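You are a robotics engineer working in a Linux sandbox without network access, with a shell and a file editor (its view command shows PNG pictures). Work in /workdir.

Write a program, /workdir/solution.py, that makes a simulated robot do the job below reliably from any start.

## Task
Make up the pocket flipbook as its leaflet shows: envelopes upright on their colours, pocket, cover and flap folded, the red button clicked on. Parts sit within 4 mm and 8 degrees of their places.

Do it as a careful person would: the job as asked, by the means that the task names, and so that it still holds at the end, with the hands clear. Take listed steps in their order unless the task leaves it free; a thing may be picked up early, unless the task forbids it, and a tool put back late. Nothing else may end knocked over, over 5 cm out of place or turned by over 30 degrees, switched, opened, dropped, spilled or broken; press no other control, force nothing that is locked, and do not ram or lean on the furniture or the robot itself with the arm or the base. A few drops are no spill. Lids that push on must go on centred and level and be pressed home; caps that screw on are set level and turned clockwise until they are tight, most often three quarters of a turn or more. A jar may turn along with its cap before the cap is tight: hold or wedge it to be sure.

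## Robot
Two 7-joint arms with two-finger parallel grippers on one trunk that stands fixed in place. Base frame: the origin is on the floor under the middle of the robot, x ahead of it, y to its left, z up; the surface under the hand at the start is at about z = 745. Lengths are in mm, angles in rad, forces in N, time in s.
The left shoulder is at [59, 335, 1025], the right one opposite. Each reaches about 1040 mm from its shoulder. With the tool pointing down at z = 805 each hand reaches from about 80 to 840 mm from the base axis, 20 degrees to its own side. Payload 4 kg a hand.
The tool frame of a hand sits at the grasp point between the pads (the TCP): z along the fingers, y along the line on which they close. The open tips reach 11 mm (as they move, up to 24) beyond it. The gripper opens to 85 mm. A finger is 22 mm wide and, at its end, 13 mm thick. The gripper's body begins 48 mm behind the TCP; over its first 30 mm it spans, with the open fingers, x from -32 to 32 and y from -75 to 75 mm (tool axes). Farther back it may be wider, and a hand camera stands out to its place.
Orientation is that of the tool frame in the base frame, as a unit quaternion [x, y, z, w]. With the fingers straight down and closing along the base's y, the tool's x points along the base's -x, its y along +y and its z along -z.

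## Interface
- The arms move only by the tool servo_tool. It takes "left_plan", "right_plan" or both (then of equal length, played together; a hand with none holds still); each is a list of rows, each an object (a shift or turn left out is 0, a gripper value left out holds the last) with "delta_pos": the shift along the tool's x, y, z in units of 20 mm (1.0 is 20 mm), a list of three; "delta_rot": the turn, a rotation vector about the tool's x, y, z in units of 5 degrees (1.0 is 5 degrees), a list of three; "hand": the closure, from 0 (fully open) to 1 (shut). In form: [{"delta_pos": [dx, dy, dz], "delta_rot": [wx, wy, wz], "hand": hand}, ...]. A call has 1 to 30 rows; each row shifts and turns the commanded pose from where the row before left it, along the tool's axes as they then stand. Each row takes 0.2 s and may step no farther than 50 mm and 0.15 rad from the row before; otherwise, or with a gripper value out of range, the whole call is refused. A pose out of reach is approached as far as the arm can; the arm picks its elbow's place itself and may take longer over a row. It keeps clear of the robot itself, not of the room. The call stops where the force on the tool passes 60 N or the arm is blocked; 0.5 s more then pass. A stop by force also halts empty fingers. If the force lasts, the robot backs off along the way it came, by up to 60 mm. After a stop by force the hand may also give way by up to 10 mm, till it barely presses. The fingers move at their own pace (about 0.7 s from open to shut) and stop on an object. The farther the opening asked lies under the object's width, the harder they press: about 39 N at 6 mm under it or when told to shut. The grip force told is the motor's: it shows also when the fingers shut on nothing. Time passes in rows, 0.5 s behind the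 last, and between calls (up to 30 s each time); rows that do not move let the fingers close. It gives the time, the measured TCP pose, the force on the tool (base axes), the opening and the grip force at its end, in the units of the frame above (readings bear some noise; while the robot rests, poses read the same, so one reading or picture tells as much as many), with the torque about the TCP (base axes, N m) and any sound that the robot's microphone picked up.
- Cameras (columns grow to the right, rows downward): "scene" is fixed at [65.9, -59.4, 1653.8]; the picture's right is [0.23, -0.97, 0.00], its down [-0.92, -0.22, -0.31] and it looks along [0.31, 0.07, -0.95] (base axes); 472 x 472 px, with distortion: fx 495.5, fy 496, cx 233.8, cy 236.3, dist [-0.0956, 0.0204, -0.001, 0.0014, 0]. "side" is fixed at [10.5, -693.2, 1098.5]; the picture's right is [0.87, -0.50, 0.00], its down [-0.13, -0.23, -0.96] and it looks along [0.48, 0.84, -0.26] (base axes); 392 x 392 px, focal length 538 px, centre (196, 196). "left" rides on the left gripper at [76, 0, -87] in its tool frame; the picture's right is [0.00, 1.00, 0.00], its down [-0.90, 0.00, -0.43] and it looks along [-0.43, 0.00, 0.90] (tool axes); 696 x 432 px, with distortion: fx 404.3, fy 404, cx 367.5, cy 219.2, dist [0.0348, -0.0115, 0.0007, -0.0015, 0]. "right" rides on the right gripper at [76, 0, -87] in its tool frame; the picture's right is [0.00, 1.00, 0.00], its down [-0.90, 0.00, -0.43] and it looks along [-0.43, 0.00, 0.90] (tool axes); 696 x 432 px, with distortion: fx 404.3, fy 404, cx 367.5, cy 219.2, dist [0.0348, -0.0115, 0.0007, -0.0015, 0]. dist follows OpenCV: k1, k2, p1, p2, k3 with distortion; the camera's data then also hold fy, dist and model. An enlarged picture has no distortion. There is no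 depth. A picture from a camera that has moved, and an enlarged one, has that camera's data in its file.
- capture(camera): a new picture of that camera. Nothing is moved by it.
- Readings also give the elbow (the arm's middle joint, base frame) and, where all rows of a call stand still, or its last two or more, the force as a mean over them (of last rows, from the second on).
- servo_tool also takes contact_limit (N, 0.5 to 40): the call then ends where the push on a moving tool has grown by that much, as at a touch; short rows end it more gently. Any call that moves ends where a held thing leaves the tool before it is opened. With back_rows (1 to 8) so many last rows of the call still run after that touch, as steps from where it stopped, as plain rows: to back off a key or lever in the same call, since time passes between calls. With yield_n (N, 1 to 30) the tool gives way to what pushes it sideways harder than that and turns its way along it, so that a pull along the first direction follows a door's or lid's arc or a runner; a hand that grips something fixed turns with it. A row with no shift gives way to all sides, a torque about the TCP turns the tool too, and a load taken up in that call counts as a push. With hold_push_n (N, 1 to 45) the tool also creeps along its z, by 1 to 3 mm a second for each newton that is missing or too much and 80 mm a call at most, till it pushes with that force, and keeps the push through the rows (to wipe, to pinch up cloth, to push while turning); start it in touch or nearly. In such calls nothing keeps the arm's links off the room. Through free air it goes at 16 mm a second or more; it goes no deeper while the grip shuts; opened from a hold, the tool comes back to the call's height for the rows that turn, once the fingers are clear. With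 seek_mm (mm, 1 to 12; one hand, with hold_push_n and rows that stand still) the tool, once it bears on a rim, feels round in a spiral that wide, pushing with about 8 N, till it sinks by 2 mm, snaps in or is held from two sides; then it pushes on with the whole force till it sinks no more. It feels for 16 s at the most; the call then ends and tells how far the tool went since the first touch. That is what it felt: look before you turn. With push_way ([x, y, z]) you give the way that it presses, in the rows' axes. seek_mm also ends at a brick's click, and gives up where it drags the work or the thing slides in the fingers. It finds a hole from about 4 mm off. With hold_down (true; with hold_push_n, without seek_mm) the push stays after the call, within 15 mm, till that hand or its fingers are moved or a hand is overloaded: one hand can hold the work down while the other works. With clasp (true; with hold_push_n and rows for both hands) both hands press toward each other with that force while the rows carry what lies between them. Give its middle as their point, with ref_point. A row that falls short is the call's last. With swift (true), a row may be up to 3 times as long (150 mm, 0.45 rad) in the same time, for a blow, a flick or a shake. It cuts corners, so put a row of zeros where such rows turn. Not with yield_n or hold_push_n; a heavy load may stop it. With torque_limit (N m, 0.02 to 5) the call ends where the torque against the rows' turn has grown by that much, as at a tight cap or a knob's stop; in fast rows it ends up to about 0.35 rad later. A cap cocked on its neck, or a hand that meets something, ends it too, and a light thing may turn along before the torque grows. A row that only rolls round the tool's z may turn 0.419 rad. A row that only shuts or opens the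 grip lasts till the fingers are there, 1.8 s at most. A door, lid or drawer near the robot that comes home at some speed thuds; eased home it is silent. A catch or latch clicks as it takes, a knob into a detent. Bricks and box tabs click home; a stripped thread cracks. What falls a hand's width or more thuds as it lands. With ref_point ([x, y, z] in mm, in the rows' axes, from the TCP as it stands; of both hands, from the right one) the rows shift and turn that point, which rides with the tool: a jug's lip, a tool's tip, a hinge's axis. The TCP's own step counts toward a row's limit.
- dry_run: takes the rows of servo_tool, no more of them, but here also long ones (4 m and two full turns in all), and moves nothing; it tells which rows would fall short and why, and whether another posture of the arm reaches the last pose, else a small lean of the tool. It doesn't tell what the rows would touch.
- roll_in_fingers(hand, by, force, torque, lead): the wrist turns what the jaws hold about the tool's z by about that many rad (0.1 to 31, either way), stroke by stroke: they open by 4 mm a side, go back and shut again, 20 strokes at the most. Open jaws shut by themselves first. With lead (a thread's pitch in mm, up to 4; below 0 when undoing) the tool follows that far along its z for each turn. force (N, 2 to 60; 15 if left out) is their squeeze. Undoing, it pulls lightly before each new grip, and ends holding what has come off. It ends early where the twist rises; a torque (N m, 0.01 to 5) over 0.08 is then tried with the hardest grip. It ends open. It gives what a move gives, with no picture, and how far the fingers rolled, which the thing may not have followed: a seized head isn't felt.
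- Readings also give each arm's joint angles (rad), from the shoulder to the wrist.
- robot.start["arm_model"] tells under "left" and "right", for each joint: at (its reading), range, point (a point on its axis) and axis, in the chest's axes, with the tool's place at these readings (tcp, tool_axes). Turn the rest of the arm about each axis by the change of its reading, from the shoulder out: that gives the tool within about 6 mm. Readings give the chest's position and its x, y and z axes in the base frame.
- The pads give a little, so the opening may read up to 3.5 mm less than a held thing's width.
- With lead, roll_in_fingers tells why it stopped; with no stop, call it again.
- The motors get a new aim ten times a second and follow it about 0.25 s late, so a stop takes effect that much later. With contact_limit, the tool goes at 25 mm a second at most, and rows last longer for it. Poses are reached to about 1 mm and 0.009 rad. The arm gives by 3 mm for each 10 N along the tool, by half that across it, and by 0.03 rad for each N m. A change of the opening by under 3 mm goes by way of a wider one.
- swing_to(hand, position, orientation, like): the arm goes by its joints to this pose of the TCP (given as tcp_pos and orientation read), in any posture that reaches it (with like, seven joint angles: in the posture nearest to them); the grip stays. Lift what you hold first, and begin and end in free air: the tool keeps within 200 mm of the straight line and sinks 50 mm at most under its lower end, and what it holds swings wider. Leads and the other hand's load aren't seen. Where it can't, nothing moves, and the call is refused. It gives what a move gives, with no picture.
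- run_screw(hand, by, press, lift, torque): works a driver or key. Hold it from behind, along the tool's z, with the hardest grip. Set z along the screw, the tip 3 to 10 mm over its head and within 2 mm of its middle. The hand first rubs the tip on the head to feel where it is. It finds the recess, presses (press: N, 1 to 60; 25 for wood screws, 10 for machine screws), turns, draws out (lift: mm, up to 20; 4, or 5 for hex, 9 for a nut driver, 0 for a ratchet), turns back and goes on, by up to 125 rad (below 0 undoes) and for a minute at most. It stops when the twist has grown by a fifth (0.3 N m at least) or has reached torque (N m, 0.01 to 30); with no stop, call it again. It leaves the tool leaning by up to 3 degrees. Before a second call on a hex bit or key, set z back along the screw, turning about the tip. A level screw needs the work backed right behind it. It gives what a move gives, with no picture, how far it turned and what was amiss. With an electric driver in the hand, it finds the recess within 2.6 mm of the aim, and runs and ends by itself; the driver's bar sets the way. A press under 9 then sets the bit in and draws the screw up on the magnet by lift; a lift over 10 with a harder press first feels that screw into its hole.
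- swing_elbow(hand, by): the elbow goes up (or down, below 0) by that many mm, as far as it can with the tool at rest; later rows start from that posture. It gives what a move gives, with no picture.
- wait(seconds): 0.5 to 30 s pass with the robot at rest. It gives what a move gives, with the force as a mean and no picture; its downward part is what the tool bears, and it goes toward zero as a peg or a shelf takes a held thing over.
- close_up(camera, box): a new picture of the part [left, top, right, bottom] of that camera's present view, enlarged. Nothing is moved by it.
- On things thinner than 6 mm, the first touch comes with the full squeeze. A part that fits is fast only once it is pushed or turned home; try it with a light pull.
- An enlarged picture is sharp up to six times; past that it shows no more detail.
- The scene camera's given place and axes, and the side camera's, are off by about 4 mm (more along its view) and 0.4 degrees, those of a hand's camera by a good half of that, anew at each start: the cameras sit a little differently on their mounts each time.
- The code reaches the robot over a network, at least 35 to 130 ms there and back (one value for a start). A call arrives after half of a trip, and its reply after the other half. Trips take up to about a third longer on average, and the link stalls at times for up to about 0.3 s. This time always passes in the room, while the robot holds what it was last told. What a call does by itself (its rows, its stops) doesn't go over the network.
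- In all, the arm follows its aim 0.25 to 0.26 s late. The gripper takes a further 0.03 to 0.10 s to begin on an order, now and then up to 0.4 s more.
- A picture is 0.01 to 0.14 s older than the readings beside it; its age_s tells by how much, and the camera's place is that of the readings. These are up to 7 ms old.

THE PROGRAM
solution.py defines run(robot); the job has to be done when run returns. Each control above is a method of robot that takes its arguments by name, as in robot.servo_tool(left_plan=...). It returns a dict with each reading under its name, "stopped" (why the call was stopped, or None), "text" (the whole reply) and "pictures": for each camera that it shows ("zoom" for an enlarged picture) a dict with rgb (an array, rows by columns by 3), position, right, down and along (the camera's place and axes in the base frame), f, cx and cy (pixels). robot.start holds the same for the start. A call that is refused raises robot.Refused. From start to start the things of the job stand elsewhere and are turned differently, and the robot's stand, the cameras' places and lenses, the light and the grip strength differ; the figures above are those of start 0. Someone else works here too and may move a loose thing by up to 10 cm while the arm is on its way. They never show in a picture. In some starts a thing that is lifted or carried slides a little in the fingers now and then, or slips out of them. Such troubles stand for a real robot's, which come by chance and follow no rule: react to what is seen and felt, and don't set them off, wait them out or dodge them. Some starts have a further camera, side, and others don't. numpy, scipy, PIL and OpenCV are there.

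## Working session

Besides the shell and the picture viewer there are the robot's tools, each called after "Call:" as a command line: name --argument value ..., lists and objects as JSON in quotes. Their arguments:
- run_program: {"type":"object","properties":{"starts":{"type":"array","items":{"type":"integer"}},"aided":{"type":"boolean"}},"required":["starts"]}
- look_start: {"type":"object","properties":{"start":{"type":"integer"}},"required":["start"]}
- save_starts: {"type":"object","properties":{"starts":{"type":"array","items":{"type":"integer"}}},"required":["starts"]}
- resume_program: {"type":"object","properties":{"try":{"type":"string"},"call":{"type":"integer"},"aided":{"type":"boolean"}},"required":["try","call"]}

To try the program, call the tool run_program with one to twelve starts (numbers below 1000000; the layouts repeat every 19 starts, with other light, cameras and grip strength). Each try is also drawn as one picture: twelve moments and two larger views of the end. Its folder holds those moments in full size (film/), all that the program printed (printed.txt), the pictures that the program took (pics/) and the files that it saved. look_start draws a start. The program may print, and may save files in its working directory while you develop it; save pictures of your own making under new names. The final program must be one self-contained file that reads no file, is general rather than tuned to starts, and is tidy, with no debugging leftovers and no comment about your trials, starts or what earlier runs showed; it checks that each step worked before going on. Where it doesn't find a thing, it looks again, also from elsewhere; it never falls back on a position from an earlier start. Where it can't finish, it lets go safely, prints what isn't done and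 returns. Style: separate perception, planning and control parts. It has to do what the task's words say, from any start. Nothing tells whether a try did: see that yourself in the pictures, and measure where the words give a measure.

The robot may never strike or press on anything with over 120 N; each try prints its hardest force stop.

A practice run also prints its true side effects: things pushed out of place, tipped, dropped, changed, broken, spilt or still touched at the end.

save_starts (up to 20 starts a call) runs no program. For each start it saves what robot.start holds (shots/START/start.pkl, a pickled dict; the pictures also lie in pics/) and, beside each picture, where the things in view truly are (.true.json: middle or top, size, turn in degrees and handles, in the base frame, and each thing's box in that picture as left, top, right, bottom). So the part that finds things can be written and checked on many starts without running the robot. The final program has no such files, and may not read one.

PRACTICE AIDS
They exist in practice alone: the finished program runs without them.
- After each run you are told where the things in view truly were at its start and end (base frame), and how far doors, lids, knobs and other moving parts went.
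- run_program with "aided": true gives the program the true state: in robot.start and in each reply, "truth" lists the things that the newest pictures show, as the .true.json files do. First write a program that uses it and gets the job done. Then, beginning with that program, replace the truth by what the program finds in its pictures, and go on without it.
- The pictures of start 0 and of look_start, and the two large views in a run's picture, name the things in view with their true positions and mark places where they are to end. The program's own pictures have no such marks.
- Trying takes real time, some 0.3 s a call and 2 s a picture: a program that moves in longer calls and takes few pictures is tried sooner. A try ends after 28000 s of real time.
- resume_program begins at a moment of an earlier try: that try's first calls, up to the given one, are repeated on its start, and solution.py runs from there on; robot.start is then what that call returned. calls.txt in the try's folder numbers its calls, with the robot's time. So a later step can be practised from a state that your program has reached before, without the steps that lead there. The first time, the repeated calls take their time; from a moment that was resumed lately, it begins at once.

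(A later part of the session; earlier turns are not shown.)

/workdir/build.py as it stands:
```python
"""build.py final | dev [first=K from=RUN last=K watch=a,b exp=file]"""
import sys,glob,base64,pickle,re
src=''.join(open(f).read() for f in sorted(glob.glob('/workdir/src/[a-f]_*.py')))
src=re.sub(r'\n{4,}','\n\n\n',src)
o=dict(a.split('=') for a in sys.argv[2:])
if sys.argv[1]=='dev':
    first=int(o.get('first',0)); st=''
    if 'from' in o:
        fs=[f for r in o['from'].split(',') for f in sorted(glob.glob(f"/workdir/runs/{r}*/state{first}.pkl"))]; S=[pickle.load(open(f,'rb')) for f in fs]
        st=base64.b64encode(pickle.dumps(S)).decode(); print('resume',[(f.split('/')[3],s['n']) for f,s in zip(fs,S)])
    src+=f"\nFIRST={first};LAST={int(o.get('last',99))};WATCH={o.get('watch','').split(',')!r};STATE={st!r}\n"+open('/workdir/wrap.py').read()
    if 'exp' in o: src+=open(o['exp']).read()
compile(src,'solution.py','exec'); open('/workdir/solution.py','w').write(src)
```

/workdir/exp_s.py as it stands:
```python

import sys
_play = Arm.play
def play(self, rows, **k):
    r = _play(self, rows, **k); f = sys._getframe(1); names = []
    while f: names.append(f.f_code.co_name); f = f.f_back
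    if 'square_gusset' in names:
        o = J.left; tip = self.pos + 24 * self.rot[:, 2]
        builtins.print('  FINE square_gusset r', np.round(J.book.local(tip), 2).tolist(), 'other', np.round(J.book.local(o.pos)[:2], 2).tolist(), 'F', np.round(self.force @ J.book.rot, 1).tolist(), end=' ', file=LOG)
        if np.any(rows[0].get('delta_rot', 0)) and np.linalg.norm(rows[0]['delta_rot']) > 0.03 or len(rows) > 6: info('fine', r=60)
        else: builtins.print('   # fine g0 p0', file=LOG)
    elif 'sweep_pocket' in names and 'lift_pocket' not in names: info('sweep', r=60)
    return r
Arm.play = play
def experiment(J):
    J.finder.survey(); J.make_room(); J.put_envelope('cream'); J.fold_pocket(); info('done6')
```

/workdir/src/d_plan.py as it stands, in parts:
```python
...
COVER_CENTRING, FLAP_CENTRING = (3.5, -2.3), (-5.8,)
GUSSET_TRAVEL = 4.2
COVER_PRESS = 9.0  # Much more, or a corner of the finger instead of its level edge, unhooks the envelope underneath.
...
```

```bash
cd /workdir && for t in t23 t29 t31 t25; do echo $t; grep -E "FINE|# sweep|# done" runs/114*$t*/log.txt | cut -c1-170; done
```

```text
t23
   # sweep g5 p78 s0 c7 w0 f22 [1.3 1.1 0. ] -0.3 0 (r114.1 v178.7 n-1.3 t-7) (r-174.5 v-85.5 n36.2 t-7) (r-208.0 v-6.1 n40.6 t-7)
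  FINE square_gusset r [24.01, -83.38, 2.33] other [-7.63, 36.4] F [0.8, 0.6, 0.8]    # fine g0 p0
  FINE square_gusset r [24.73, -74.93, 2.53] other [-7.58, 36.85] F [0.4, -5.6, 0.3]    # fine g9 p97 s0 c7 w0 f22 [1. 2. 0.] -0.3 0 (r113.7 v177.8 n-1.2 t-7) (r-174.9 v-
  FINE square_gusset r [24.77, -74.29, 2.61] other [-7.53, 37.29] F [2.4, -7.1, 0.2]    # fine g0 p0
  FINE square_gusset r [25.11, -73.39, 4.43] other [-7.48, 37.42] F [-0.4, -5.5, -0.9]    # fine g0 p0
  FINE square_gusset r [24.97, -72.35, 5.52] other [-7.51, 37.52] F [1.3, -4.4, 0.3]    # fine g0 p0
  FINE square_gusset r [24.82, -71.66, 6.02] other [-7.51, 37.52] F [0.7, -4.2, 0.1]    # fine g0 p0
  FINE square_gusset r [24.75, -71.47, 6.12] other [-7.51, 37.52] F [1.9, -4.4, -1.0]    # fine g0 p0
  FINE square_gusset r [24.96, -70.32, 6.42] other [-7.51, 37.52] F [0.2, -5.0, -0.8]    # fine g0 p0
   # sweep g70 p94 s0 c7 w0 f22 [0.6 3.  0. ] -0.3 0 (r113.4 v176.9 n-1.2 t-7) (r-175.2 v-87.4 n36.3 t-7) (r-208.7 v-8.0 n40.6 t-7)
   # sweep g73 p107 s0 c7 w0 f22 [0.6 3.  0. ] -0.3 0 (r113.4 v176.9 n-1.2 t-7) (r-175.2 v-87.4 n36.3 t-7) (r-208.7 v-8.0 n40.6 t-7)
   # sweep g73 p108 s0 c7 w1 f22 [ 0.6  3.  -1. ] -0.3 0 (r113.4 v176.9 n-1.2 t-7) (r-175.2 v-87.4 n36.3 t-7) (r-208.7 v-8.0 n40.6 t-7)
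   # done6 g73 p108 s0 c7 w1 f22 [-0.2  0.6  0. ] -0.3 0 (r113.4 v176.9 n-1.2 t-7) (r-175.2 v-87.4 n36.3 t-7) (r-208.7 v-8.0 n40.6 t-7)
t29
   # sweep g5 p80 s0 c7 w0 f22 [0.4 0.3 0. ] 0.4 0 (r88.7 v165.6 n2.0 t-7) (r-192.4 v-82.9 n38.5 t-7) (r-220.3 v-1.4 n42.1 t-7)
  FINE square_gusset r [23.32, -83.6, 2.61] other [-7.49, 35.7] F [-0.2, -0.1, 0.1]    # fine g0 p0
  FINE square_gusset r [23.77, -76.5, 2.42] other [-7.45, 35.8] F [0.1, -7.7, 2.4]    # fine g8 p98 s0 c7 w0 f22 [0.4 0.3 0. ] 0.4 0 (r88.7 v165.6 n2.0 t-7) (r-192.4 v-82
  FINE square_gusset r [23.72, -76.43, 2.91] other [-7.45, 35.8] F [3.2, -5.8, -0.5]    # fine g0 p0
  FINE square_gusset r [23.8, -76.07, 3.31] other [-7.45, 35.8] F [0.2, -6.0, -0.2]    # fine g0 p0
  FINE square_gusset r [23.8, -74.95, 5.21] other [-7.41, 35.89] F [1.4, -3.7, -0.3]    # fine g0 p0
  FINE square_gusset r [23.9, -74.16, 6.1] other [-7.41, 35.89] F [1.2, -4.8, -0.1]    # fine g0 p0
  FINE square_gusset r [23.59, -72.84, 6.4] other [-7.41, 35.89] F [1.6, -4.6, 0.7]    # fine g0 p0
  FINE square_gusset r [23.67, -72.53, 6.21] other [-7.41, 35.89] F [-0.0, -4.4, -0.8]    # fine g82 p22 s0 c7 w0 f22 [0.4 0.3 0. ] 0.4 0 (r88.7 v165.6 n2.2 t-7) (r-192.5
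  FINE square_gusset r [23.66, -72.4, 5.94] other [-7.41, 35.89] F [1.0, -2.4, -0.5]    # fine g84 p19 s0 c7 w0 f22 [0.4 0.3 0. ] 0.4 0 (r88.7 v165.6 n2.2 t-7) (r-192.5 v
   # sweep g74 p92 s0 c7 w0 f22 [0.4 0.3 0. ] 0.4 0 (r88.7 v165.6 n2.2 t-7) (r-192.5 v-82.9 n38.2 t-7) (r-220.3 v-1.4 n41.8 t-7)
   # sweep g76 p105 s0 c7 w0 f22 [0.4 0.3 0. ] 0.4 0 (r88.7 v165.6 n2.2 t-7) (r-192.5 v-82.9 n38.2 t-7) (r-220.3 v-1.4 n41.8 t-7)
   # sweep g77 p104 s0 c7 w1 f22 [ 0.4  0.3 -1. ] 0.4 0 (r88.7 v165.6 n2.2 t-7) (r-192.5 v-82.9 n38.2 t-7) (r-220.3 v-1.4 n41.8 t-7)
   # done6 g80 p101 s0 c7 w1 f22 [-1.2 -0.   0. ] 0.3 0 (r87.7 v165.2 n2.3 t-7) (r-193.4 v-83.3 n38.3 t-7) (r-221.2 v-1.8 n41.9 t-7)
t31
   # sweep g5 p80 s0 c7 w0 f22 [-0.5 -0.1  0. ] -0.2 0 (r-280.2 v25.1 n49.4 t-7) (r-232.4 v97.3 n43.3 t-7) (r124.3 v-59.3 n-2.4 t-7)
  FINE square_gusset r [23.21, -82.84, 2.51] other [-7.49, 35.6] F [-0.7, -0.5, -0.3]    # fine g0 p0
  FINE square_gusset r [23.36, -76.09, 2.41] other [-7.05, 35.86] F [1.8, -7.2, 2.4]    # fine g7 p99 s0 c7 w0 f22 [0.4 0.3 0. ] -0.2 0 (r-279.2 v24.7 n49.8 t-7) (r-231.4
  FINE square_gusset r [23.39, -75.55, 3.01] other [-7.02, 36.4] F [1.4, -4.4, -0.9]    # fine g0 p0
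  FINE square_gusset r [23.39, -74.86, 4.4] other [-7.4, 36.58] F [0.9, -5.0, -0.2]    # fine g0 p0
  FINE square_gusset r [23.54, -73.81, 5.41] other [-7.34, 36.71] F [0.4, -5.0, -0.1]    # fine g0 p0
  FINE square_gusset r [23.72, -72.98, 6.21] other [-7.37, 36.8] F [-0.5, -3.2, -0.6]    # fine g0 p0
  FINE square_gusset r [23.75, -72.76, 6.21] other [-7.28, 36.84] F [-0.6, -3.6, -1.6]    # fine g0 p0
  FINE square_gusset r [23.78, -72.22, 6.51] other [-7.31, 36.93] F [0.0, -3.8, -1.2]    # fine g0 p0
  FINE square_gusset r [23.78, -71.91, 6.4] other [-7.31, 36.93] F [0.9, -3.6, -0.3]    # fine g0 p0
  FINE square_gusset r [23.72, -71.19, 6.14] other [-7.21, 36.96] F [1.5, -3.7, -2.1]    # fine g81 p22 s0 c7 w0 f22 [0.1 1.2 0. ] 0.8 0 (r-279.9 v19.7 n49.9 t-7) (r-233.
  FINE square_gusset r [23.83, -71.16, 6.15] other [-7.25, 37.06] F [0.3, -3.6, -2.4]    # fine g82 p19 s0 c7 w0 f22 [1.  1.5 0. ] 0.8 0 (r-278.9 v19.4 n49.8 t-7) (r-232.
  FINE square_gusset r [23.72, -70.54, 6.08] other [-7.28, 37.15] F [1.9, -2.9, -1.8]    # fine g86 p14 s0 c7 w0 f22 [0.7 2.5 0. ] 0.8 0 (r-279.2 v18.5 n49.8 t-7) (r-232.
   # sweep g78 p87 s0 c7 w0 f22 [0.7 2.5 0. ] 0.8 0 (r-279.2 v18.5 n49.8 t-7) (r-232.7 v91.6 n43.8 t-7) (r126.5 v-58.7 n-2.9 t-7)
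   # sweep g81 p100 s0 c7 w0 f22 [0.7 2.5 0. ] 0.8 0 (r-279.2 v18.5 n49.8 t-7) (r-232.7 v91.6 n43.8 t-7) (r126.5 v-58.7 n-2.9 t-7)
   # sweep g81 p100 s0 c7 w1 f22 [ 0.7  2.5 -1. ] 0.8 0 (r-279.2 v18.5 n49.8 t-7) (r-232.7 v91.6 n43.8 t-7) (r126.5 v-58.7 n-2.9 t-7)
   # done6 g81 p100 s0 c7 w1 f22 [-0.1  0.7  0. ] -0.4 0 (r-279.9 v22.8 n49.4 t-7) (r-232.1 v95.1 n43.3 t-7) (r124.5 v-61.5 n-2.4 t-7)
t25
   # sweep g4 p80 s0 c7 w0 f22 [0.5 0.3 0. ] -0.0 0 (r146.1 v59.8 n-4.9 t-7) (r-166.4 v-119.5 n34.5 t-7) (r-192.9 v-38.5 n37.9 t-7)
  FINE square_gusset r [23.68, -84.12, 2.2] other [-7.83, 34.33] F [-0.9, 0.4, 0.3]    # fine g0 p0
  FINE square_gusset r [24.07, -76.18, 2.41] other [-7.79, 34.42] F [-0.1, -5.6, 1.1]    # fine g8 p99 s0 c7 w0 f22 [0.5 0.3 0. ] -0.0 0 (r146.1 v59.8 n-4.9 t-7) (r-166.4
  FINE square_gusset r [24.23, -75.99, 2.91] other [-7.71, 34.6] F [1.4, -7.0, 0.7]    # fine g0 p0
  FINE square_gusset r [24.45, -75.97, 3.21] other [-7.97, 35.04] F [1.5, -6.0, -0.5]    # fine g0 p0
  FINE square_gusset r [24.2, -75.18, 4.51] other [-7.93, 35.13] F [1.4, -5.5, 0.4]    # fine g0 p0
  FINE square_gusset r [24.38, -74.75, 5.3] other [-7.93, 35.13] F [0.9, -5.4, 0.5]    # fine g0 p0
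  FINE square_gusset r [24.12, -73.74, 6.01] other [-7.93, 35.13] F [0.1, -4.3, 0.1]    # fine g0 p0
  FINE square_gusset r [24.31, -72.52, 6.51] other [-7.93, 35.13] F [0.5, -4.4, 0.6]    # fine g0 p0
  FINE square_gusset r [24.2, -71.8, 6.33] other [-7.89, 35.22] F [0.7, -3.8, -0.8]    # fine g87 p15 s0 c7 w0 f22 [0.5 0.3 0. ] -0.0 0 (r146.1 v59.8 n-4.9 t-7) (r-166.4 
  FINE square_gusset r [24.28, -71.09, 6.16] other [-7.89, 35.22] F [0.7, -3.8, -1.1]    # fine g94 p7 s0 c7 w0 f22 [0.5 0.3 0. ] -0.0 0 (r146.1 v59.8 n-4.9 t-7) (r-166.4
   # sweep g85 p81 s0 c7 w0 f22 [0.5 0.3 0. ] -0.0 0 (r146.1 v59.8 n-4.9 t-7) (r-166.4 v-119.5 n34.5 t-7) (r-192.9 v-38.5 n37.9 t-7)
   # sweep g88 p93 s0 c7 w0 f22 [0.5 0.3 0. ] -0.0 0 (r146.1 v59.8 n-4.9 t-7) (r-166.4 v-119.5 n34.5 t-7) (r-192.9 v-38.5 n37.9 t-7)
   # sweep g89 p92 s0 c7 w1 f22 [ 0.5  0.3 -1. ] -0.0 0 (r146.1 v59.8 n-4.9 t-7) (r-166.4 v-119.5 n34.5 t-7) (r-192.9 v-38.5 n37.9 t-7)
   # done6 g93 p88 s0 c7 w1 f22 [ 0.2 -0.1  0. ] -0.2 0 (r145.6 v58.5 n-4.6 t-7) (r-166.9 v-120.8 n34.3 t-7) (r-193.5 v-39.8 n37.6 t-7)
```

```bash
cd /workdir && sed -i 's/^GUSSET_TRAVEL = 4.2$/GUSSET_TRAVEL = 4.55/' src/d_plan.py && python build.py dev exp=exp_s.py
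```

```text
(no output)
```

Call:
run_program --starts '[20,21,22,23,25,26,27,29,30,31,33,35]' --aided true

```text
start 20: the program ran to its end; ended at 304 s after 124 calls; force stops 0; side effects: folio pocket is still touched; picture: runs/115_start20/film.png
truly, at the start (base frame, mm): scored flipbook middle [380.0, -39.0, 755.0], turned -78.0 degrees; hook-backed envelope middle [354.0, 173.0, 759.0], turned -82.0 degrees; hook-backed envelope middle [367.0, -174.0, 759.0], turned -81.0 degrees; hook-backed envelope middle [452.0, -160.0, 759.0], turned -81.0 degrees; hook-backed envelope middle [269.0, 162.0, 759.0], turned -82.0 degrees; closure button middle [488.0, -29.0, 751.0], turned -103.0 degrees; tall fir half middle [531.0, 310.0, 797.0], turned -90.0 degrees; pocket flipbook leaflet middle [643.0, 15.0, 878.0], turned -89.0 degrees; window wall middle [469.0, 330.0, 780.0], turned -90.0 degrees; snowy roof middle [372.0, 298.0, 775.0], turned -90.0 degrees; gable wall middle [531.0, 394.0, 806.0], turned -90.0 degrees; scored flipbook cover middle [362.0, 52.0, 751.0], turned to 6.9 degrees (shut 90.0, open 0.0); envelope rest middle [409.0, -167.0, 751.0], turned 9.0 degrees; envelope rest middle [312.0, 168.0, 751.0], turned 8.0 degrees; short fir half middle [469.0, 414.0, 785.0], turned -90.0 degrees; scored flipbook closure flap middle [395.0, -108.0, 752.0], turned to 22.0 degrees (shut 90.0, open 0.0)
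truly, at the end (base frame, mm): scored flipbook middle [383.0, -27.0, 755.0], turned -86.0 degrees; hook-backed envelope middle [354.0, 173.0, 759.0], turned -82.0 degrees; hook-backed envelope middle [367.0, -174.0, 759.0], turned -81.0 degrees; hook-backed envelope middle [452.0, -160.0, 759.0], turned -81.0 degrees; hook-backed envelope middle [352.0, -28.0, 748.0], turned -86.0 degrees; closure button middle [488.0, -29.0, 751.0], turned -103.0 degrees; scored flipbook pocket middle [338.0, -41.0, 750.0], turned to 100.9 degrees (shut 90.0, open 0.0); scored flipbook wing middle [386.0, -75.0, 746.0], turned to 1.1 degrees (shut 90.0, open 0.0); scored flipbook gusset middle [322.0, -31.0, 748.0], turned to 80.2 degrees (shut 90.0, open 0.0); scored flipbook closure flap middle [387.0, -97.0, 753.0], turned to 22.0 degrees (shut 90.0, open 0.0); scored flipbook spine middle [379.0, 21.0, 746.0], turned to 0.5 degrees (shut 90.0, open 0.0); envelope rest middle [409.0, -167.0, 751.0], turned 9.0 degrees; scored flipbook cover middle [376.0, 66.0, 751.0], turned to 6.5 degrees (shut 90.0, open 0.0); envelope rest middle [312.0, 168.0, 751.0], turned 8.0 degrees; pocket flipbook leaflet middle [643.0, 15.0, 878.0], turned -89.0 degrees; snowy roof middle [372.0, 298.0, 775.0], turned -90.0 degrees
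truly, parts that move: scored flipbook cover turns from 90 (shut) to 0 (open) degrees: 6.9 at the start, 6.5 to 6.9 on the way, 6.5 at the end; scored flipbook closure flap turns from 90 (shut) to 0 (open) degrees: 22 at the start, 22 to 22 on the way, 22 at the end; scored flipbook spine turns from 90 (shut) to 0 (open) degrees: -0 at the start, -0 to 0.6 on the way, 0.5 at the end; scored flipbook gusset turns from 90 (shut) to 0 (open) degrees: -0 at the start, -0 to 87.1 on the way, 80.2 at the end; scored flipbook wing turns from 90 (shut) to 0 (open) degrees: -0 at the start, -0 to 1.1 on the way, 1.1 at the end; scored flipbook pocket turns from 90 (shut) to 0 (open) degrees: 20 at the start, 17.2 to 101.5 on the way, 100.9 at the end

start 21: the program ran to its end; ended at 354 s after 148 calls; force stops 0; side effects: folio pocket is still touched; picture: runs/115_start21/film.png
truly, at the start (base frame, mm): scored flipbook middle [360.0, -34.0, 755.0], turned -102.0 degrees; hook-backed envelope middle [371.0, 179.0, 759.0], turned -90.0 degrees; hook-backed envelope middle [322.0, -186.0, 759.0], turned -90.0 degrees; hook-backed envelope middle [408.0, -186.0, 759.0], turned -90.0 degrees; hook-backed envelope middle [285.0, 180.0, 759.0], turned -90.0 degrees; closure button middle [268.0, -116.0, 751.0], turned 43.0 degrees; tall fir half middle [531.0, 310.0, 797.0], turned -90.0 degrees; window wall middle [469.0, 330.0, 780.0], turned -90.0 degrees; gable wall middle [531.0, 394.0, 806.0], turned -90.0 degrees; pocket flipbook leaflet middle [570.0, -16.0, 878.0], turned -95.0 degrees; snowy roof middle [372.0, 298.0, 775.0], turned -90.0 degrees; envelope rest middle [365.0, -186.0, 751.0], turned 0.0 degrees; short fir half middle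 [469.0, 414.0, 785.0], turned -90.0 degrees; scored flipbook closure flap middle [345.0, -102.0, 752.0], turned to 22.0 degrees (shut 90.0, open 0.0); scored flipbook wing middle [350.0, -81.0, 746.0], turned to -0.0 degrees (shut 90.0, open 0.0); envelope rest middle [328.0, 179.0, 751.0], turned 0.0 degrees
truly, at the end (base frame, mm): scored flipbook middle [365.0, -36.0, 755.0], turned -98.0 degrees; hook-backed envelope middle [371.0, 179.0, 759.0], turned -90.0 degrees; hook-backed envelope middle [322.0, -186.0, 759.0], turned -90.0 degrees; hook-backed envelope middle [408.0, -186.0, 759.0], turned -90.0 degrees; hook-backed envelope middle [336.0, -31.0, 748.0], turned -98.0 degrees; closure button middle [458.0, 108.0, 751.0], turned 43.0 degrees; scored flipbook pocket middle [319.0, -41.0, 750.0], turned to 91.0 degrees (shut 90.0, open 0.0); scored flipbook gusset middle [306.0, -27.0, 748.0], turned to 90.1 degrees (shut 90.0, open 0.0); scored flipbook wing middle [358.0, -84.0, 746.0], turned to 1.3 degrees (shut 90.0, open 0.0); scored flipbook closure flap middle [355.0, -105.0, 753.0], turned to 22.0 degrees (shut 90.0, open 0.0); scored flipbook spine middle [372.0, 11.0, 746.0], turned to 0.5 degrees (shut 90.0, open 0.0); scored flipbook cover middle [378.0, 57.0, 751.0], turned to 6.7 degrees (shut 90.0, open 0.0); envelope rest middle [365.0, -186.0, 751.0], turned 0.0 degrees; pocket flipbook leaflet middle [570.0, -16.0, 878.0], turned -95.0 degrees; envelope rest middle [328.0, 179.0, 751.0], turned 0.0 degrees; snowy roof middle [372.0, 298.0, 775.0], turned -90.0 degrees
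truly, parts that move: scored flipbook closure flap turns from 90 (shut) to 0 (open) degrees: 22 at the start, 22 to 22 on the way, 22 at the end; scored flipbook wing turns from 90 (shut) to 0 (open) degrees: -0 at the start, -0 to 1.3 on the way, 1.3 at the end; scored flipbook spine turns from 90 (shut) to 0 (open) degrees: -0 at the start, -0 to 0.6 on the way, 0.5 at the end; scored flipbook cover turns from 90 (shut) to 0 (open) degrees: 6.9 at the start, 6.7 to 6.9 on the way, 6.7 at the end; scored flipbook gusset turns from 90 (shut) to 0 (open) degrees: -0 at the start, -0 to 93 on the way, 90.1 at the end; scored flipbook pocket turns from 90 (shut) to 0 (open) degrees: 20 at the start, 8.9 to 96.2 on the way, 91 at the end

start 22: the program ran to its end; ended at 339 s after 141 calls; force stops 0; side effects: folio pocket is still touched; picture: runs/115_start22/film.png
truly, at the start (base frame, mm): scored flipbook middle [452.0, -33.0, 755.0], turned -86.0 degrees; hook-backed envelope middle [480.0, 137.0, 759.0], turned -80.0 degrees; hook-backed envelope middle [407.0, -232.0, 759.0], turned -90.0 degrees; hook-backed envelope middle [493.0, -233.0, 759.0], turned -90.0 degrees; hook-backed envelope middle [395.0, 122.0, 759.0], turned -80.0 degrees; closure button middle [461.0, -135.0, 751.0], turned -157.0 degrees; scored flipbook cover middle [446.0, 60.0, 751.0], turned to 6.9 degrees (shut 90.0, open 0.0); envelope rest middle [438.0, 130.0, 751.0], turned 10.0 degrees; snowy roof middle [472.0, 248.0, 775.0], turned -90.0 degrees; window wall middle [569.0, 280.0, 780.0], turned -90.0 degrees; tall fir half middle [631.0, 260.0, 797.0], turned -90.0 degrees; pocket flipbook leaflet middle [668.0, -84.0, 878.0], turned -90.0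 degrees; scored flipbook spine middle [449.0, 14.0, 746.0], turned to -0.0 degrees (shut 90.0, open 0.0); envelope rest middle [450.0, -233.0, 751.0], turned 0.0 degrees; scored flipbook closure flap middle [458.0, -103.0, 752.0], turned to 22.0 degrees (shut 90.0, open 0.0); gable wall middle [631.0, 344.0, 806.0], turned -90.0 degrees
truly, at the end (base frame, mm): scored flipbook middle [461.0, -57.0, 755.0], turned -87.0 degrees; hook-backed envelope middle [480.0, 137.0, 759.0], turned -80.0 degrees; hook-backed envelope middle [407.0, -232.0, 759.0], turned -90.0 degrees; hook-backed envelope middle [493.0, -233.0, 759.0], turned -90.0 degrees; hook-backed envelope middle [431.0, -58.0, 748.0], turned -87.0 degrees; closure button middle [537.0, 35.0, 751.0], turned -157.0 degrees; scored flipbook pocket middle [416.0, -70.0, 750.0], turned to 91.7 degrees (shut 90.0, open 0.0); scored flipbook wing middle [463.0, -105.0, 746.0], turned to 1.1 degrees (shut 90.0, open 0.0); scored flipbook gusset middle [401.0, -60.0, 748.0], turned to 89.4 degrees (shut 90.0, open 0.0); scored flipbook closure flap middle [464.0, -127.0, 752.0], turned to 18.6 degrees (shut 90.0, open 0.0); scored flipbook spine middle [458.0, -9.0, 746.0], turned to 0.5 degrees (shut 90.0, open 0.0); scored flipbook cover middle [456.0, 37.0, 751.0], turned to 6.2 degrees (shut 90.0, open 0.0); envelope rest middle [450.0, -233.0, 751.0], turned 0.0 degrees; envelope rest middle [438.0, 130.0, 751.0], turned 10.0 degrees; pocket flipbook leaflet middle [668.0, -84.0, 878.0], turned -90.0 degrees; snowy roof middle [472.0, 248.0, 775.0], turned -90.0 degrees
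truly, parts that move: scored flipbook cover turns from 90 (shut) to 0 (open) degrees: 6.9 at the start, 6.2 to 6.9 on the way, 6.2 at the end; scored flipbook spine turns from 90 (shut) to 0 (open) degrees: -0 at the start, -0 to 0.6 on the way, 0.5 at the end; scored flipbook closure flap turns from 90 (shut) to 0 (open) degrees: 22 at the start, 10.6 to 22 on the way, 18.6 at the end; scored flipbook wing turns from 90 (shut) to 0 (open) degrees: -0 at the start, -5 to 1.1 on the way, 1.1 at the end; scored flipbook pocket turns from 90 (shut) to 0 (open) degrees: 20 at the start, 11.3 to 98.7 on the way, 91.7 at the end; scored flipbook gusset turns from 90 (shut) to 0 (open) degrees: -0 at the start, -0 to 93.4 on the way, 89.4 at the end

start 23: the program ran to its end; ended at 272 s after 130 calls; force stops 0; side effects: folio pocket is still touched; picture: runs/115_start23/film.png
truly, at the start (base frame, mm): scored flipbook middle [521.0, -45.0, 755.0], turned -111.0 degrees; hook-backed envelope middle [748.0, 43.0, 759.0], turned -132.0 degrees; hook-backed envelope middle [397.0, -134.0, 759.0], turned -134.0 degrees; hook-backed envelope middle [459.0, -194.0, 759.0], turned -134.0 degrees; hook-backed envelope middle [684.0, 101.0, 759.0], turned -132.0 degrees; closure button middle [407.0, -9.0, 751.0], turned 132.0 degrees; envelope rest middle [428.0, -164.0, 751.0], turned -44.0 degrees; scored flipbook closure flap middle [496.0, -111.0, 752.0], turned to 22.0 degrees (shut 90.0, open 0.0); scored flipbook wing middle [504.0, -91.0, 746.0], turned to -0.0 degrees (shut 90.0, open 0.0); pocket flipbook leaflet middle [744.0, -286.0, 878.0], turned -134.0 degrees; scored flipbook cover middle [554.0, 42.0, 751.0], turned to 6.9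 degrees (shut 90.0, open 0.0); battery tea light middle [689.0, 237.0, 763.0], turned -135.0 degrees; scored flipbook pocket middle [443.0, -28.0, 751.0], turned to 20.0 degrees (shut 90.0, open 0.0); scored flipbook spine middle [538.0, -1.0, 746.0], turned to -0.0 degrees (shut 90.0, open 0.0); scored flipbook gusset middle [462.0, -23.0, 746.0], turned to -0.0 degrees (shut 90.0, open 0.0); snowy roof middle [757.0, 160.0, 775.0], turned -135.0 degrees
truly, at the end (base frame, mm): scored flipbook middle [524.0, -47.0, 755.0], turned -111.0 degrees; hook-backed envelope middle [748.0, 43.0, 759.0], turned -132.0 degrees; hook-backed envelope middle [397.0, -134.0, 759.0], turned -134.0 degrees; hook-backed envelope middle [459.0, -194.0, 759.0], turned -134.0 degrees; hook-backed envelope middle [495.0, -36.0, 748.0], turned -111.0 degrees; closure button middle [630.0, 4.0, 751.0], turned 132.0 degrees; scored flipbook pocket middle [478.0, -42.0, 750.0], turned to 92.6 degrees (shut 90.0, open 0.0); scored flipbook gusset middle [468.0, -26.0, 748.0], turned to 88.5 degrees (shut 90.0, open 0.0); scored flipbook wing middle [507.0, -93.0, 746.0], turned to 1.4 degrees (shut 90.0, open 0.0); scored flipbook closure flap middle [499.0, -113.0, 753.0], turned to 22.0 degrees (shut 90.0, open 0.0); scored flipbook spine middle [541.0, -3.0, 746.0], turned to 0.5 degrees (shut 90.0, open 0.0); envelope rest middle [428.0, -164.0, 751.0], turned -44.0 degrees; scored flipbook cover middle [557.0, 40.0, 751.0], turned to 6.8 degrees (shut 90.0, open 0.0); envelope rest middle [716.0, 72.0, 751.0], turned -42.0 degrees; snowy roof middle [757.0, 160.0, 775.0], turned -135.0 degrees; battery tea light middle [689.0, 237.0, 763.0], turned -135.0 degrees
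truly, parts that move: scored flipbook closure flap turns from 90 (shut) to 0 (open) degrees: 22 at the start, 22 to 22 on the way, 22 at the end; scored flipbook wing turns from 90 (shut) to 0 (open) degrees: -0 at the start, -0 to 1.4 on the way, 1.4 at the end; scored flipbook cover turns from 90 (shut) to 0 (open) degrees: 6.9 at the start, 6.8 to 6.9 on the way, 6.8 at the end; scored flipbook pocket turns from 90 (shut) to 0 (open) degrees: 20 at the start, 8.5 to 95.7 on the way, 92.6 at the end; scored flipbook spine turns from 90 (shut) to 0 (open) degrees: -0 at the start, -0 to 0.6 on the way, 0.5 at the end; scored flipbook gusset turns from 90 (shut) to 0 (open) degrees: -0 at the start, -0 to 90 on the way, 88.5 at the end

start 25: the program ran to its end; ended at 257 s after 134 calls; force stops 0; side effects: folio pocket is still touched; picture: runs/115_start25/film.png
truly, at the start (base frame, mm): scored flipbook middle [456.0, 78.0, 755.0], turned -67.0 degrees; hook-backed envelope middle [435.0, 290.0, 759.0], turned -93.0 degrees; hook-backed envelope middle [393.0, -70.0, 759.0], turned -85.0 degrees; hook-backed envelope middle [478.0, -63.0, 759.0], turned -85.0 degrees; hook-backed envelope middle [349.0, 294.0, 759.0], turned -93.0 degrees; closure button middle [369.0, -136.0, 751.0], turned 19.0 degrees; snowy roof middle [422.0, 398.0, 775.0], turned -90.0 degrees; envelope rest middle [392.0, 292.0, 751.0], turned -3.0 degrees; window wall middle [519.0, 430.0, 780.0], turned -90.0 degrees; envelope rest middle [435.0, -66.0, 751.0], turned 5.0 degrees; scored flipbook pocket middle [388.0, 37.0, 751.0], turned to 20.0 degrees (shut 90.0, open 0.0); tall fir half middle [581.0, 410.0, 797.0], turned -90.0 degrees; scored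 flipbook cover middle [420.0, 164.0, 751.0], turned to 6.9 degrees (shut 90.0, open 0.0); scored flipbook gusset middle [399.0, 54.0, 746.0], turned to -0.0 degrees (shut 90.0, open 0.0); scored flipbook closure flap middle [483.0, 13.0, 752.0], turned to 22.0 degrees (shut 90.0, open 0.0); scored flipbook wing middle [475.0, 33.0, 746.0], turned to -0.0 degrees (shut 90.0, open 0.0)
truly, at the end (base frame, mm): scored flipbook middle [457.0, 85.0, 755.0], turned -67.0 degrees; hook-backed envelope middle [435.0, 290.0, 759.0], turned -93.0 degrees; hook-backed envelope middle [393.0, -70.0, 759.0], turned -85.0 degrees; hook-backed envelope middle [478.0, -63.0, 759.0], turned -85.0 degrees; hook-backed envelope middle [428.0, 72.0, 748.0], turned -67.0 degrees; closure button middle [501.0, 199.0, 751.0], turned 19.0 degrees; scored flipbook pocket middle [420.0, 57.0, 750.0], turned to 88.7 degrees (shut 90.0, open 0.0); scored flipbook wing middle [476.0, 40.0, 746.0], turned to 1.1 degrees (shut 90.0, open 0.0); scored flipbook gusset middle [402.0, 62.0, 748.0], turned to 92.4 degrees (shut 90.0, open 0.0); scored flipbook closure flap middle [484.0, 20.0, 753.0], turned to 22.0 degrees (shut 90.0, open 0.0); scored flipbook spine middle [439.0, 128.0, 746.0], turned to 0.6 degrees (shut 90.0, open 0.0); envelope rest middle [435.0, -66.0, 751.0], turned 5.0 degrees; scored flipbook cover middle [421.0, 171.0, 751.0], turned to 6.7 degrees (shut 90.0, open 0.0); envelope rest middle [392.0, 292.0, 751.0], turned -3.0 degrees; pocket flipbook leaflet middle [714.0, 133.0, 878.0], turned -92.0 degrees; snowy roof middle [422.0, 398.0, 775.0], turned -90.0 degrees
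truly, parts that move: scored flipbook pocket turns from 90 (shut) to 0 (open) degrees: 20 at the start, 9 to 98.1 on the way, 88.7 at the end; scored flipbook cover turns from 90 (shut) to 0 (open) degrees: 6.9 at the start, 6.7 to 6.9 on the way, 6.7 at the end; scored flipbook gusset turns from 90 (shut) to 0 (open) degrees: -0 at the start, -0 to 92.9 on the way, 92.4 at the end; scored flipbook closure flap turns from 90 (shut) to 0 (open) degrees: 22 at the start, 22 to 22 on the way, 22 at the end; scored flipbook wing turns from 90 (shut) to 0 (open) degrees: -0 at the start, -0 to 1.1 on the way, 1.1 at the end; scored flipbook spine turns from 90 (shut) to 0 (open) degrees: -0 at the start, -0 to 0.6 on the way, 0.6 at the end

start 26: the program ran to its end; ended at 247 s after 127 calls; force stops 0; side effects: folio pocket is still touched; picture: runs/115_start26/film.png
truly, at the start (base frame, mm): scored flipbook middle [372.0, 70.0, 755.0], turned -110.0 degrees; hook-backed envelope middle [348.0, 257.0, 759.0], turned -77.0 degrees; hook-backed envelope middle [298.0, -104.0, 759.0], turned -111.0 degrees; hook-backed envelope middle [378.0, -136.0, 759.0], turned -111.0 degrees; hook-backed envelope middle [265.0, 237.0, 759.0], turned -77.0 degrees; closure button middle [504.0, -165.0, 751.0], turned -15.0 degrees; gable wall middle [531.0, 444.0, 806.0], turned -90.0 degrees; tall fir half middle [531.0, 360.0, 797.0], turned -90.0 degrees; window wall middle [469.0, 380.0, 780.0], turned -90.0 degrees; short fir half middle [469.0, 464.0, 785.0], turned -90.0 degrees; window wall middle [531.0, 528.0, 790.0], turned -90.0 degrees; door wall middle [469.0, 548.0, 796.0], turned -90.0 degrees; scored flipbook closure flap middle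 [348.0, 4.0, 752.0], turned to 22.0 degrees (shut 90.0, open 0.0); snowy roof middle [372.0, 348.0, 775.0], turned -90.0 degrees; scored flipbook wing middle [355.0, 25.0, 746.0], turned to -0.0 degrees (shut 90.0, open 0.0); envelope rest middle [338.0, -120.0, 751.0], turned -21.0 degrees
truly, at the end (base frame, mm): scored flipbook middle [373.0, 70.0, 755.0], turned -110.0 degrees; hook-backed envelope middle [348.0, 257.0, 759.0], turned -77.0 degrees; hook-backed envelope middle [298.0, -104.0, 759.0], turned -111.0 degrees; hook-backed envelope middle [378.0, -136.0, 759.0], turned -111.0 degrees; hook-backed envelope middle [344.0, 80.0, 748.0], turned -110.0 degrees; closure button middle [480.0, 121.0, 751.0], turned -14.0 degrees; scored flipbook pocket middle [327.0, 74.0, 750.0], turned to 90.1 degrees (shut 90.0, open 0.0); scored flipbook wing middle [356.0, 24.0, 746.0], turned to 1.3 degrees (shut 90.0, open 0.0); scored flipbook gusset middle [317.0, 90.0, 748.0], turned to 91.0 degrees (shut 90.0, open 0.0); scored flipbook closure flap middle [349.0, 4.0, 753.0], turned to 22.0 degrees (shut 90.0, open 0.0); scored flipbook spine middle [390.0, 114.0, 746.0], turned to 0.5 degrees (shut 90.0, open 0.0); scored flipbook cover middle [405.0, 157.0, 751.0], turned to 6.9 degrees (shut 90.0, open 0.0); envelope rest middle [338.0, -120.0, 751.0], turned -21.0 degrees; envelope rest middle [307.0, 247.0, 751.0], turned 13.0 degrees; snowy roof middle [372.0, 348.0, 775.0], turned -90.0 degrees; pocket flipbook leaflet middle [661.0, 51.0, 878.0], turned -89.0 degrees
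truly, parts that move: scored flipbook closure flap turns from 90 (shut) to 0 (open) degrees: 22 at the start, 22 to 22 on the way, 22 at the end; scored flipbook wing turns from 90 (shut) to 0 (open) degrees: -0 at the start, -0 to 1.3 on the way, 1.3 at the end; scored flipbook spine turns from 90 (shut) to 0 (open) degrees: -0 at the start, -0 to 0.6 on the way, 0.5 at the end; scored flipbook cover turns from 90 (shut) to 0 (open) degrees: 6.9 at the start, 6.9 to 6.9 on the way, 6.9 at the end; scored flipbook gusset turns from 90 (shut) to 0 (open) degrees: -0 at the start, -0 to 94.1 on the way, 91 at the end; scored flipbook pocket turns from 90 (shut) to 0 (open) degrees: 20 at the start, 6 to 98.8 on the way, 90.1 at the end

start 27: the program ran to its end; ended at 353 s after 154 calls; force stops 0; side effects: folio pocket is still touched; picture: runs/115_start27/film.png
truly, at the start (base frame, mm): scored flipbook middle [342.0, -61.0, 755.0], turned -105.0 degrees; hook-backed envelope middle [364.0, 118.0, 759.0], turned -103.0 degrees; hook-backed envelope middle [304.0, -246.0, 759.0], turned -89.0 degrees; hook-backed envelope middle [390.0, -245.0, 759.0], turned -89.0 degrees; hook-backed envelope middle [280.0, 137.0, 759.0], turned -103.0 degrees; closure button middle [303.0, -178.0, 751.0], turned -86.0 degrees; tall fir half middle [531.0, 260.0, 797.0], turned -90.0 degrees; window wall middle [469.0, 280.0, 780.0], turned -90.0 degrees; pocket flipbook leaflet middle [636.0, -38.0, 878.0], turned -86.0 degrees; gable wall middle [531.0, 344.0, 806.0], turned -90.0 degrees; snowy roof middle [372.0, 248.0, 775.0], turned -90.0 degrees; envelope rest middle [347.0, -246.0, 751.0], turned 1.0 degrees; short fir half middle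 [469.0, 364.0, 785.0], turned -90.0 degrees; scored flipbook cover middle [366.0, 29.0, 751.0], turned to 6.9 degrees (shut 90.0, open 0.0); envelope rest middle [322.0, 128.0, 751.0], turned -13.0 degrees; scored flipbook closure flap middle [325.0, -129.0, 752.0], turned to 22.0 degrees (shut 90.0, open 0.0)
truly, at the end (base frame, mm): scored flipbook middle [381.0, -60.0, 755.0], turned -97.0 degrees; hook-backed envelope middle [364.0, 118.0, 759.0], turned -103.0 degrees; hook-backed envelope middle [304.0, -246.0, 759.0], turned -89.0 degrees; hook-backed envelope middle [390.0, -245.0, 759.0], turned -89.0 degrees; hook-backed envelope middle [348.0, -55.0, 748.0], turned -97.0 degrees; closure button middle [475.0, 16.0, 751.0], turned -86.0 degrees; scored flipbook pocket middle [335.0, -66.0, 750.0], turned to 91.8 degrees (shut 90.0, open 0.0); scored flipbook gusset middle [321.0, -53.0, 748.0], turned to 89.4 degrees (shut 90.0, open 0.0); scored flipbook wing middle [375.0, -108.0, 746.0], turned to 1.3 degrees (shut 90.0, open 0.0); scored flipbook closure flap middle [372.0, -130.0, 753.0], turned to 22.0 degrees (shut 90.0, open 0.0); scored flipbook spine middle [386.0, -13.0, 746.0], turned to 0.5 degrees (shut 90.0, open 0.0); scored flipbook cover middle [392.0, 33.0, 751.0], turned to 6.8 degrees (shut 90.0, open 0.0); envelope rest middle [347.0, -246.0, 751.0], turned 1.0 degrees; envelope rest middle [322.0, 128.0, 751.0], turned -13.0 degrees; pocket flipbook leaflet middle [636.0, -38.0, 878.0], turned -86.0 degrees; snowy roof middle [372.0, 248.0, 775.0], turned -90.0 degrees
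truly, parts that move: scored flipbook cover turns from 90 (shut) to 0 (open) degrees: 6.9 at the start, 6.7 to 6.9 on the way, 6.8 at the end; scored flipbook closure flap turns from 90 (shut) to 0 (open) degrees: 22 at the start, 22 to 22 on the way, 22 at the end; scored flipbook spine turns from 90 (shut) to 0 (open) degrees: -0 at the start, -0 to 0.6 on the way, 0.5 at the end; scored flipbook gusset turns from 90 (shut) to 0 (open) degrees: -0 at the start, -0 to 94.9 on the way, 89.4 at the end; scored flipbook wing turns from 90 (shut) to 0 (open) degrees: -0 at the start, -0 to 1.3 on the way, 1.3 at the end; scored flipbook pocket turns from 90 (shut) to 0 (open) degrees: 20 at the start, 7.3 to 98.6 on the way, 91.8 at the end

start 29: the program ran to its end; ended at 254 s after 127 calls; force stops 0; side effects: folio pocket is still touched; picture: runs/115_start29/film.png
truly, at the start (base frame, mm): scored flipbook middle [428.0, 43.0, 755.0], turned -67.0 degrees; hook-backed envelope middle [527.0, 235.0, 759.0], turned -103.0 degrees; hook-backed envelope middle [409.0, -123.0, 759.0], turned -86.0 degrees; hook-backed envelope middle [495.0, -117.0, 759.0], turned -86.0 degrees; hook-backed envelope middle [443.0, 255.0, 759.0], turned -103.0 degrees; closure button middle [338.0, -78.0, 751.0], turned -162.0 degrees; envelope rest middle [452.0, -120.0, 751.0], turned 4.0 degrees; scored flipbook closure flap middle [455.0, -22.0, 752.0], turned to 22.0 degrees (shut 90.0, open 0.0); scored flipbook wing middle [447.0, -2.0, 746.0], turned to -0.0 degrees (shut 90.0, open 0.0); scored flipbook pocket middle [360.0, 3.0, 751.0], turned to 20.0 degrees (shut 90.0, open 0.0); scored flipbook cover middle [393.0, 129.0, 751.0], turned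 to 6.9 degrees (shut 90.0, open 0.0); envelope rest middle [485.0, 245.0, 751.0], turned -13.0 degrees; snowy roof middle [472.0, 348.0, 775.0], turned -90.0 degrees; scored flipbook gusset middle [371.0, 19.0, 746.0], turned to -0.0 degrees (shut 90.0, open 0.0); scored flipbook spine middle [410.0, 87.0, 746.0], turned to -0.0 degrees (shut 90.0, open 0.0); battery tea light middle [370.0, 355.0, 763.0], turned -90.0 degrees
truly, at the end (base frame, mm): scored flipbook middle [430.0, 43.0, 755.0], turned -67.0 degrees; hook-backed envelope middle [527.0, 235.0, 759.0], turned -103.0 degrees; hook-backed envelope middle [409.0, -123.0, 759.0], turned -86.0 degrees; hook-backed envelope middle [495.0, -117.0, 759.0], turned -86.0 degrees; hook-backed envelope middle [402.0, 32.0, 748.0], turned -67.0 degrees; closure button middle [473.0, 155.0, 751.0], turned -163.0 degrees; scored flipbook pocket middle [393.0, 15.0, 750.0], turned to 91.0 degrees (shut 90.0, open 0.0); scored flipbook wing middle [449.0, -2.0, 746.0], turned to 1.2 degrees (shut 90.0, open 0.0); scored flipbook gusset middle [375.0, 19.0, 748.0], turned to 90.1 degrees (shut 90.0, open 0.0); scored flipbook closure flap middle [457.0, -22.0, 753.0], turned to 22.0 degrees (shut 90.0, open 0.0); scored flipbook spine middle [412.0, 87.0, 746.0], turned to 0.5 degrees (shut 90.0, open 0.0); envelope rest middle [452.0, -120.0, 751.0], turned 4.0 degrees; scored flipbook cover middle [394.0, 129.0, 751.0], turned to 6.8 degrees (shut 90.0, open 0.0); envelope rest middle [485.0, 245.0, 751.0], turned -13.0 degrees; pocket flipbook leaflet middle [707.0, 24.0, 878.0], turned -95.0 degrees; snowy roof middle [472.0, 348.0, 775.0], turned -90.0 degrees
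truly, parts that move: scored flipbook closure flap turns from 90 (shut) to 0 (open) degrees: 22 at the start, 22 to 22 on the way, 22 at the end; scored flipbook wing turns from 90 (shut) to 0 (open) degrees: -0 at the start, -0 to 1.2 on the way, 1.2 at the end; scored flipbook pocket turns from 90 (shut) to 0 (open) degrees: 20 at the start, 9.2 to 98 on the way, 91 at the end; scored flipbook cover turns from 90 (shut) to 0 (open) degrees: 6.9 at the start, 6.8 to 6.9 on the way, 6.8 at the end; scored flipbook gusset turns from 90 (shut) to 0 (open) degrees: -0 at the start, -0.1 to 93.4 on the way, 90.1 at the end; scored flipbook spine turns from 90 (shut) to 0 (open) degrees: -0 at the start, -0 to 0.6 on the way, 0.5 at the end

start 30: the program ran to its end; ended at 294 s after 120 calls; force stops 0; side effects: folio pocket is still touched; picture: runs/115_start30/film.png
truly, at the start (base frame, mm): scored flipbook middle [373.0, -65.0, 755.0], turned -92.0 degrees; hook-backed envelope middle [446.0, 160.0, 759.0], turned -91.0 degrees; hook-backed envelope middle [263.0, -203.0, 759.0], turned -93.0 degrees; hook-backed envelope middle [349.0, -208.0, 759.0], turned -93.0 degrees; hook-backed envelope middle [360.0, 162.0, 759.0], turned -91.0 degrees; closure button middle [480.0, 88.0, 751.0], turned -111.0 degrees; envelope rest middle [403.0, 161.0, 751.0], turned -1.0 degrees; pocket flipbook leaflet middle [658.0, 9.0, 878.0], turned -76.0 degrees; scored flipbook cover middle [375.0, 29.0, 751.0], turned to 6.9 degrees (shut 90.0, open 0.0); scored flipbook closure flap middle [370.0, -135.0, 752.0], turned to 22.0 degrees (shut 90.0, open 0.0); envelope rest middle [306.0, -206.0, 751.0], turned -3.0 degrees; scored flipbook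 wing middle [371.0, -113.0, 746.0], turned to -0.0 degrees (shut 90.0, open 0.0); scored flipbook spine middle [374.0, -17.0, 746.0], turned to -0.0 degrees (shut 90.0, open 0.0); tall fir half middle [531.0, 310.0, 797.0], turned -90.0 degrees; snowy roof middle [372.0, 298.0, 775.0], turned -90.0 degrees; window wall middle [469.0, 330.0, 780.0], turned -90.0 degrees
truly, at the end (base frame, mm): scored flipbook middle [375.0, -49.0, 755.0], turned -92.0 degrees; hook-backed envelope middle [446.0, 160.0, 759.0], turned -91.0 degrees; hook-backed envelope middle [263.0, -203.0, 759.0], turned -93.0 degrees; hook-backed envelope middle [349.0, -208.0, 759.0], turned -93.0 degrees; hook-backed envelope middle [344.0, -47.0, 748.0], turned -92.0 degrees; closure button middle [480.0, 88.0, 751.0], turned -111.0 degrees; scored flipbook pocket middle [329.0, -58.0, 750.0], turned to 92.2 degrees (shut 90.0, open 0.0); scored flipbook gusset middle [315.0, -47.0, 748.0], turned to 89.0 degrees (shut 90.0, open 0.0); scored flipbook wing middle [373.0, -97.0, 746.0], turned to 1.2 degrees (shut 90.0, open 0.0); scored flipbook closure flap middle [372.0, -119.0, 753.0], turned to 22.0 degrees (shut 90.0, open 0.0); scored flipbook spine middle [376.0, -1.0, 746.0], turned to 0.6 degrees (shut 90.0, open 0.0); scored flipbook cover middle [378.0, 44.0, 751.0], turned to 6.6 degrees (shut 90.0, open 0.0); envelope rest middle [306.0, -206.0, 751.0], turned -3.0 degrees; envelope rest middle [403.0, 161.0, 751.0], turned -1.0 degrees; pocket flipbook leaflet middle [658.0, 9.0, 878.0], turned -76.0 degrees; snowy roof middle [372.0, 298.0, 775.0], turned -90.0 degrees
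truly, parts that move: scored flipbook cover turns from 90 (shut) to 0 (open) degrees: 6.9 at the start, 6.6 to 6.9 on the way, 6.6 at the end; scored flipbook closure flap turns from 90 (shut) to 0 (open) degrees: 22 at the start, 22 to 22 on the way, 22 at the end; scored flipbook wing turns from 90 (shut) to 0 (open) degrees: -0 at the start, -0 to 1.2 on the way, 1.2 at the end; scored flipbook spine turns from 90 (shut) to 0 (open) degrees: -0 at the start, -0 to 0.6 on the way, 0.6 at the end; scored flipbook gusset turns from 90 (shut) to 0 (open) degrees: -0 at the start, -0 to 94.1 on the way, 89 at the end; scored flipbook pocket turns from 90 (shut) to 0 (open) degrees: 20 at the start, 7.7 to 96.6 on the way, 92.2 at the end

start 31: the program ran to its end; ended at 258 s after 135 calls; force stops 0; side effects: folio pocket is still touched; picture: runs/115_start31/film.png
truly, at the start (base frame, mm): scored flipbook middle [481.0, -29.0, 755.0], turned -109.0 degrees; hook-backed envelope middle [483.0, 156.0, 759.0], turned -87.0 degrees; hook-backed envelope middle [430.0, -257.0, 759.0], turned -76.0 degrees; hook-backed envelope middle [514.0, -235.0, 759.0], turned -76.0 degrees; hook-backed envelope middle [397.0, 151.0, 759.0], turned -87.0 degrees; closure button middle [338.0, 53.0, 751.0], turned -123.0 degrees; snowy roof middle [472.0, 248.0, 775.0], turned -90.0 degrees; window wall middle [569.0, 280.0, 780.0], turned -90.0 degrees; tall fir half middle [631.0, 260.0, 797.0], turned -90.0 degrees; envelope rest middle [440.0, 153.0, 751.0], turned 3.0 degrees; gable wall middle [631.0, 344.0, 806.0], turned -90.0 degrees; scored flipbook cover middle [511.0, 59.0, 751.0], turned to 6.9 degrees (shut 90.0, open 0.0); short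 fir half middle [569.0, 364.0, 785.0], turned -90.0 degrees; battery tea light middle [370.0, 255.0, 763.0], turned -90.0 degrees; scored flipbook spine middle [497.0, 16.0, 746.0], turned to -0.0 degrees (shut 90.0, open 0.0); scored flipbook gusset middle [422.0, -9.0, 746.0], turned to -0.0 degrees (shut 90.0, open 0.0)
truly, at the end (base frame, mm): scored flipbook middle [484.0, -32.0, 755.0], turned -108.0 degrees; hook-backed envelope middle [483.0, 156.0, 759.0], turned -87.0 degrees; hook-backed envelope middle [430.0, -257.0, 759.0], turned -76.0 degrees; hook-backed envelope middle [514.0, -235.0, 759.0], turned -76.0 degrees; hook-backed envelope middle [456.0, -21.0, 748.0], turned -108.0 degrees; closure button middle [590.0, 23.0, 751.0], turned -123.0 degrees; scored flipbook pocket middle [438.0, -28.0, 750.0], turned to 92.6 degrees (shut 90.0, open 0.0); scored flipbook gusset middle [427.0, -13.0, 748.0], turned to 88.5 degrees (shut 90.0, open 0.0); scored flipbook wing middle [469.0, -78.0, 746.0], turned to 1.4 degrees (shut 90.0, open 0.0); scored flipbook closure flap middle [462.0, -98.0, 753.0], turned to 22.0 degrees (shut 90.0, open 0.0); scored flipbook spine middle [499.0, 14.0, 746.0], turned to 0.5 degrees (shut 90.0, open 0.0); scored flipbook cover middle [514.0, 57.0, 751.0], turned to 6.8 degrees (shut 90.0, open 0.0); envelope rest middle [472.0, -246.0, 751.0], turned 14.0 degrees; envelope rest middle [440.0, 153.0, 751.0], turned 3.0 degrees; pocket flipbook leaflet middle [722.0, -27.0, 878.0], turned -99.0 degrees; snowy roof middle [472.0, 248.0, 775.0], turned -90.0 degrees
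truly, parts that move: scored flipbook cover turns from 90 (shut) to 0 (open) degrees: 6.9 at the start, 6.8 to 6.9 on the way, 6.8 at the end; scored flipbook spine turns from 90 (shut) to 0 (open) degrees: -0 at the start, -0 to 0.6 on the way, 0.5 at the end; scored flipbook gusset turns from 90 (shut) to 0 (open) degrees: -0 at the start, -0.2 to 89.1 on the way, 88.5 at the end; scored flipbook closure flap turns from 90 (shut) to 0 (open) degrees: 22 at the start, 22 to 22 on the way, 22 at the end; scored flipbook wing turns from 90 (shut) to 0 (open) degrees: -0 at the start, -0 to 1.4 on the way, 1.4 at the end; scored flipbook pocket turns from 90 (shut) to 0 (open) degrees: 20 at the start, 9.5 to 100.6 on the way, 92.6 at the end

start 33: the program ran to its end; ended at 276 s after 119 calls; force stops 0; side effects: folio pocket is still touched; picture: runs/115_start33/film.png
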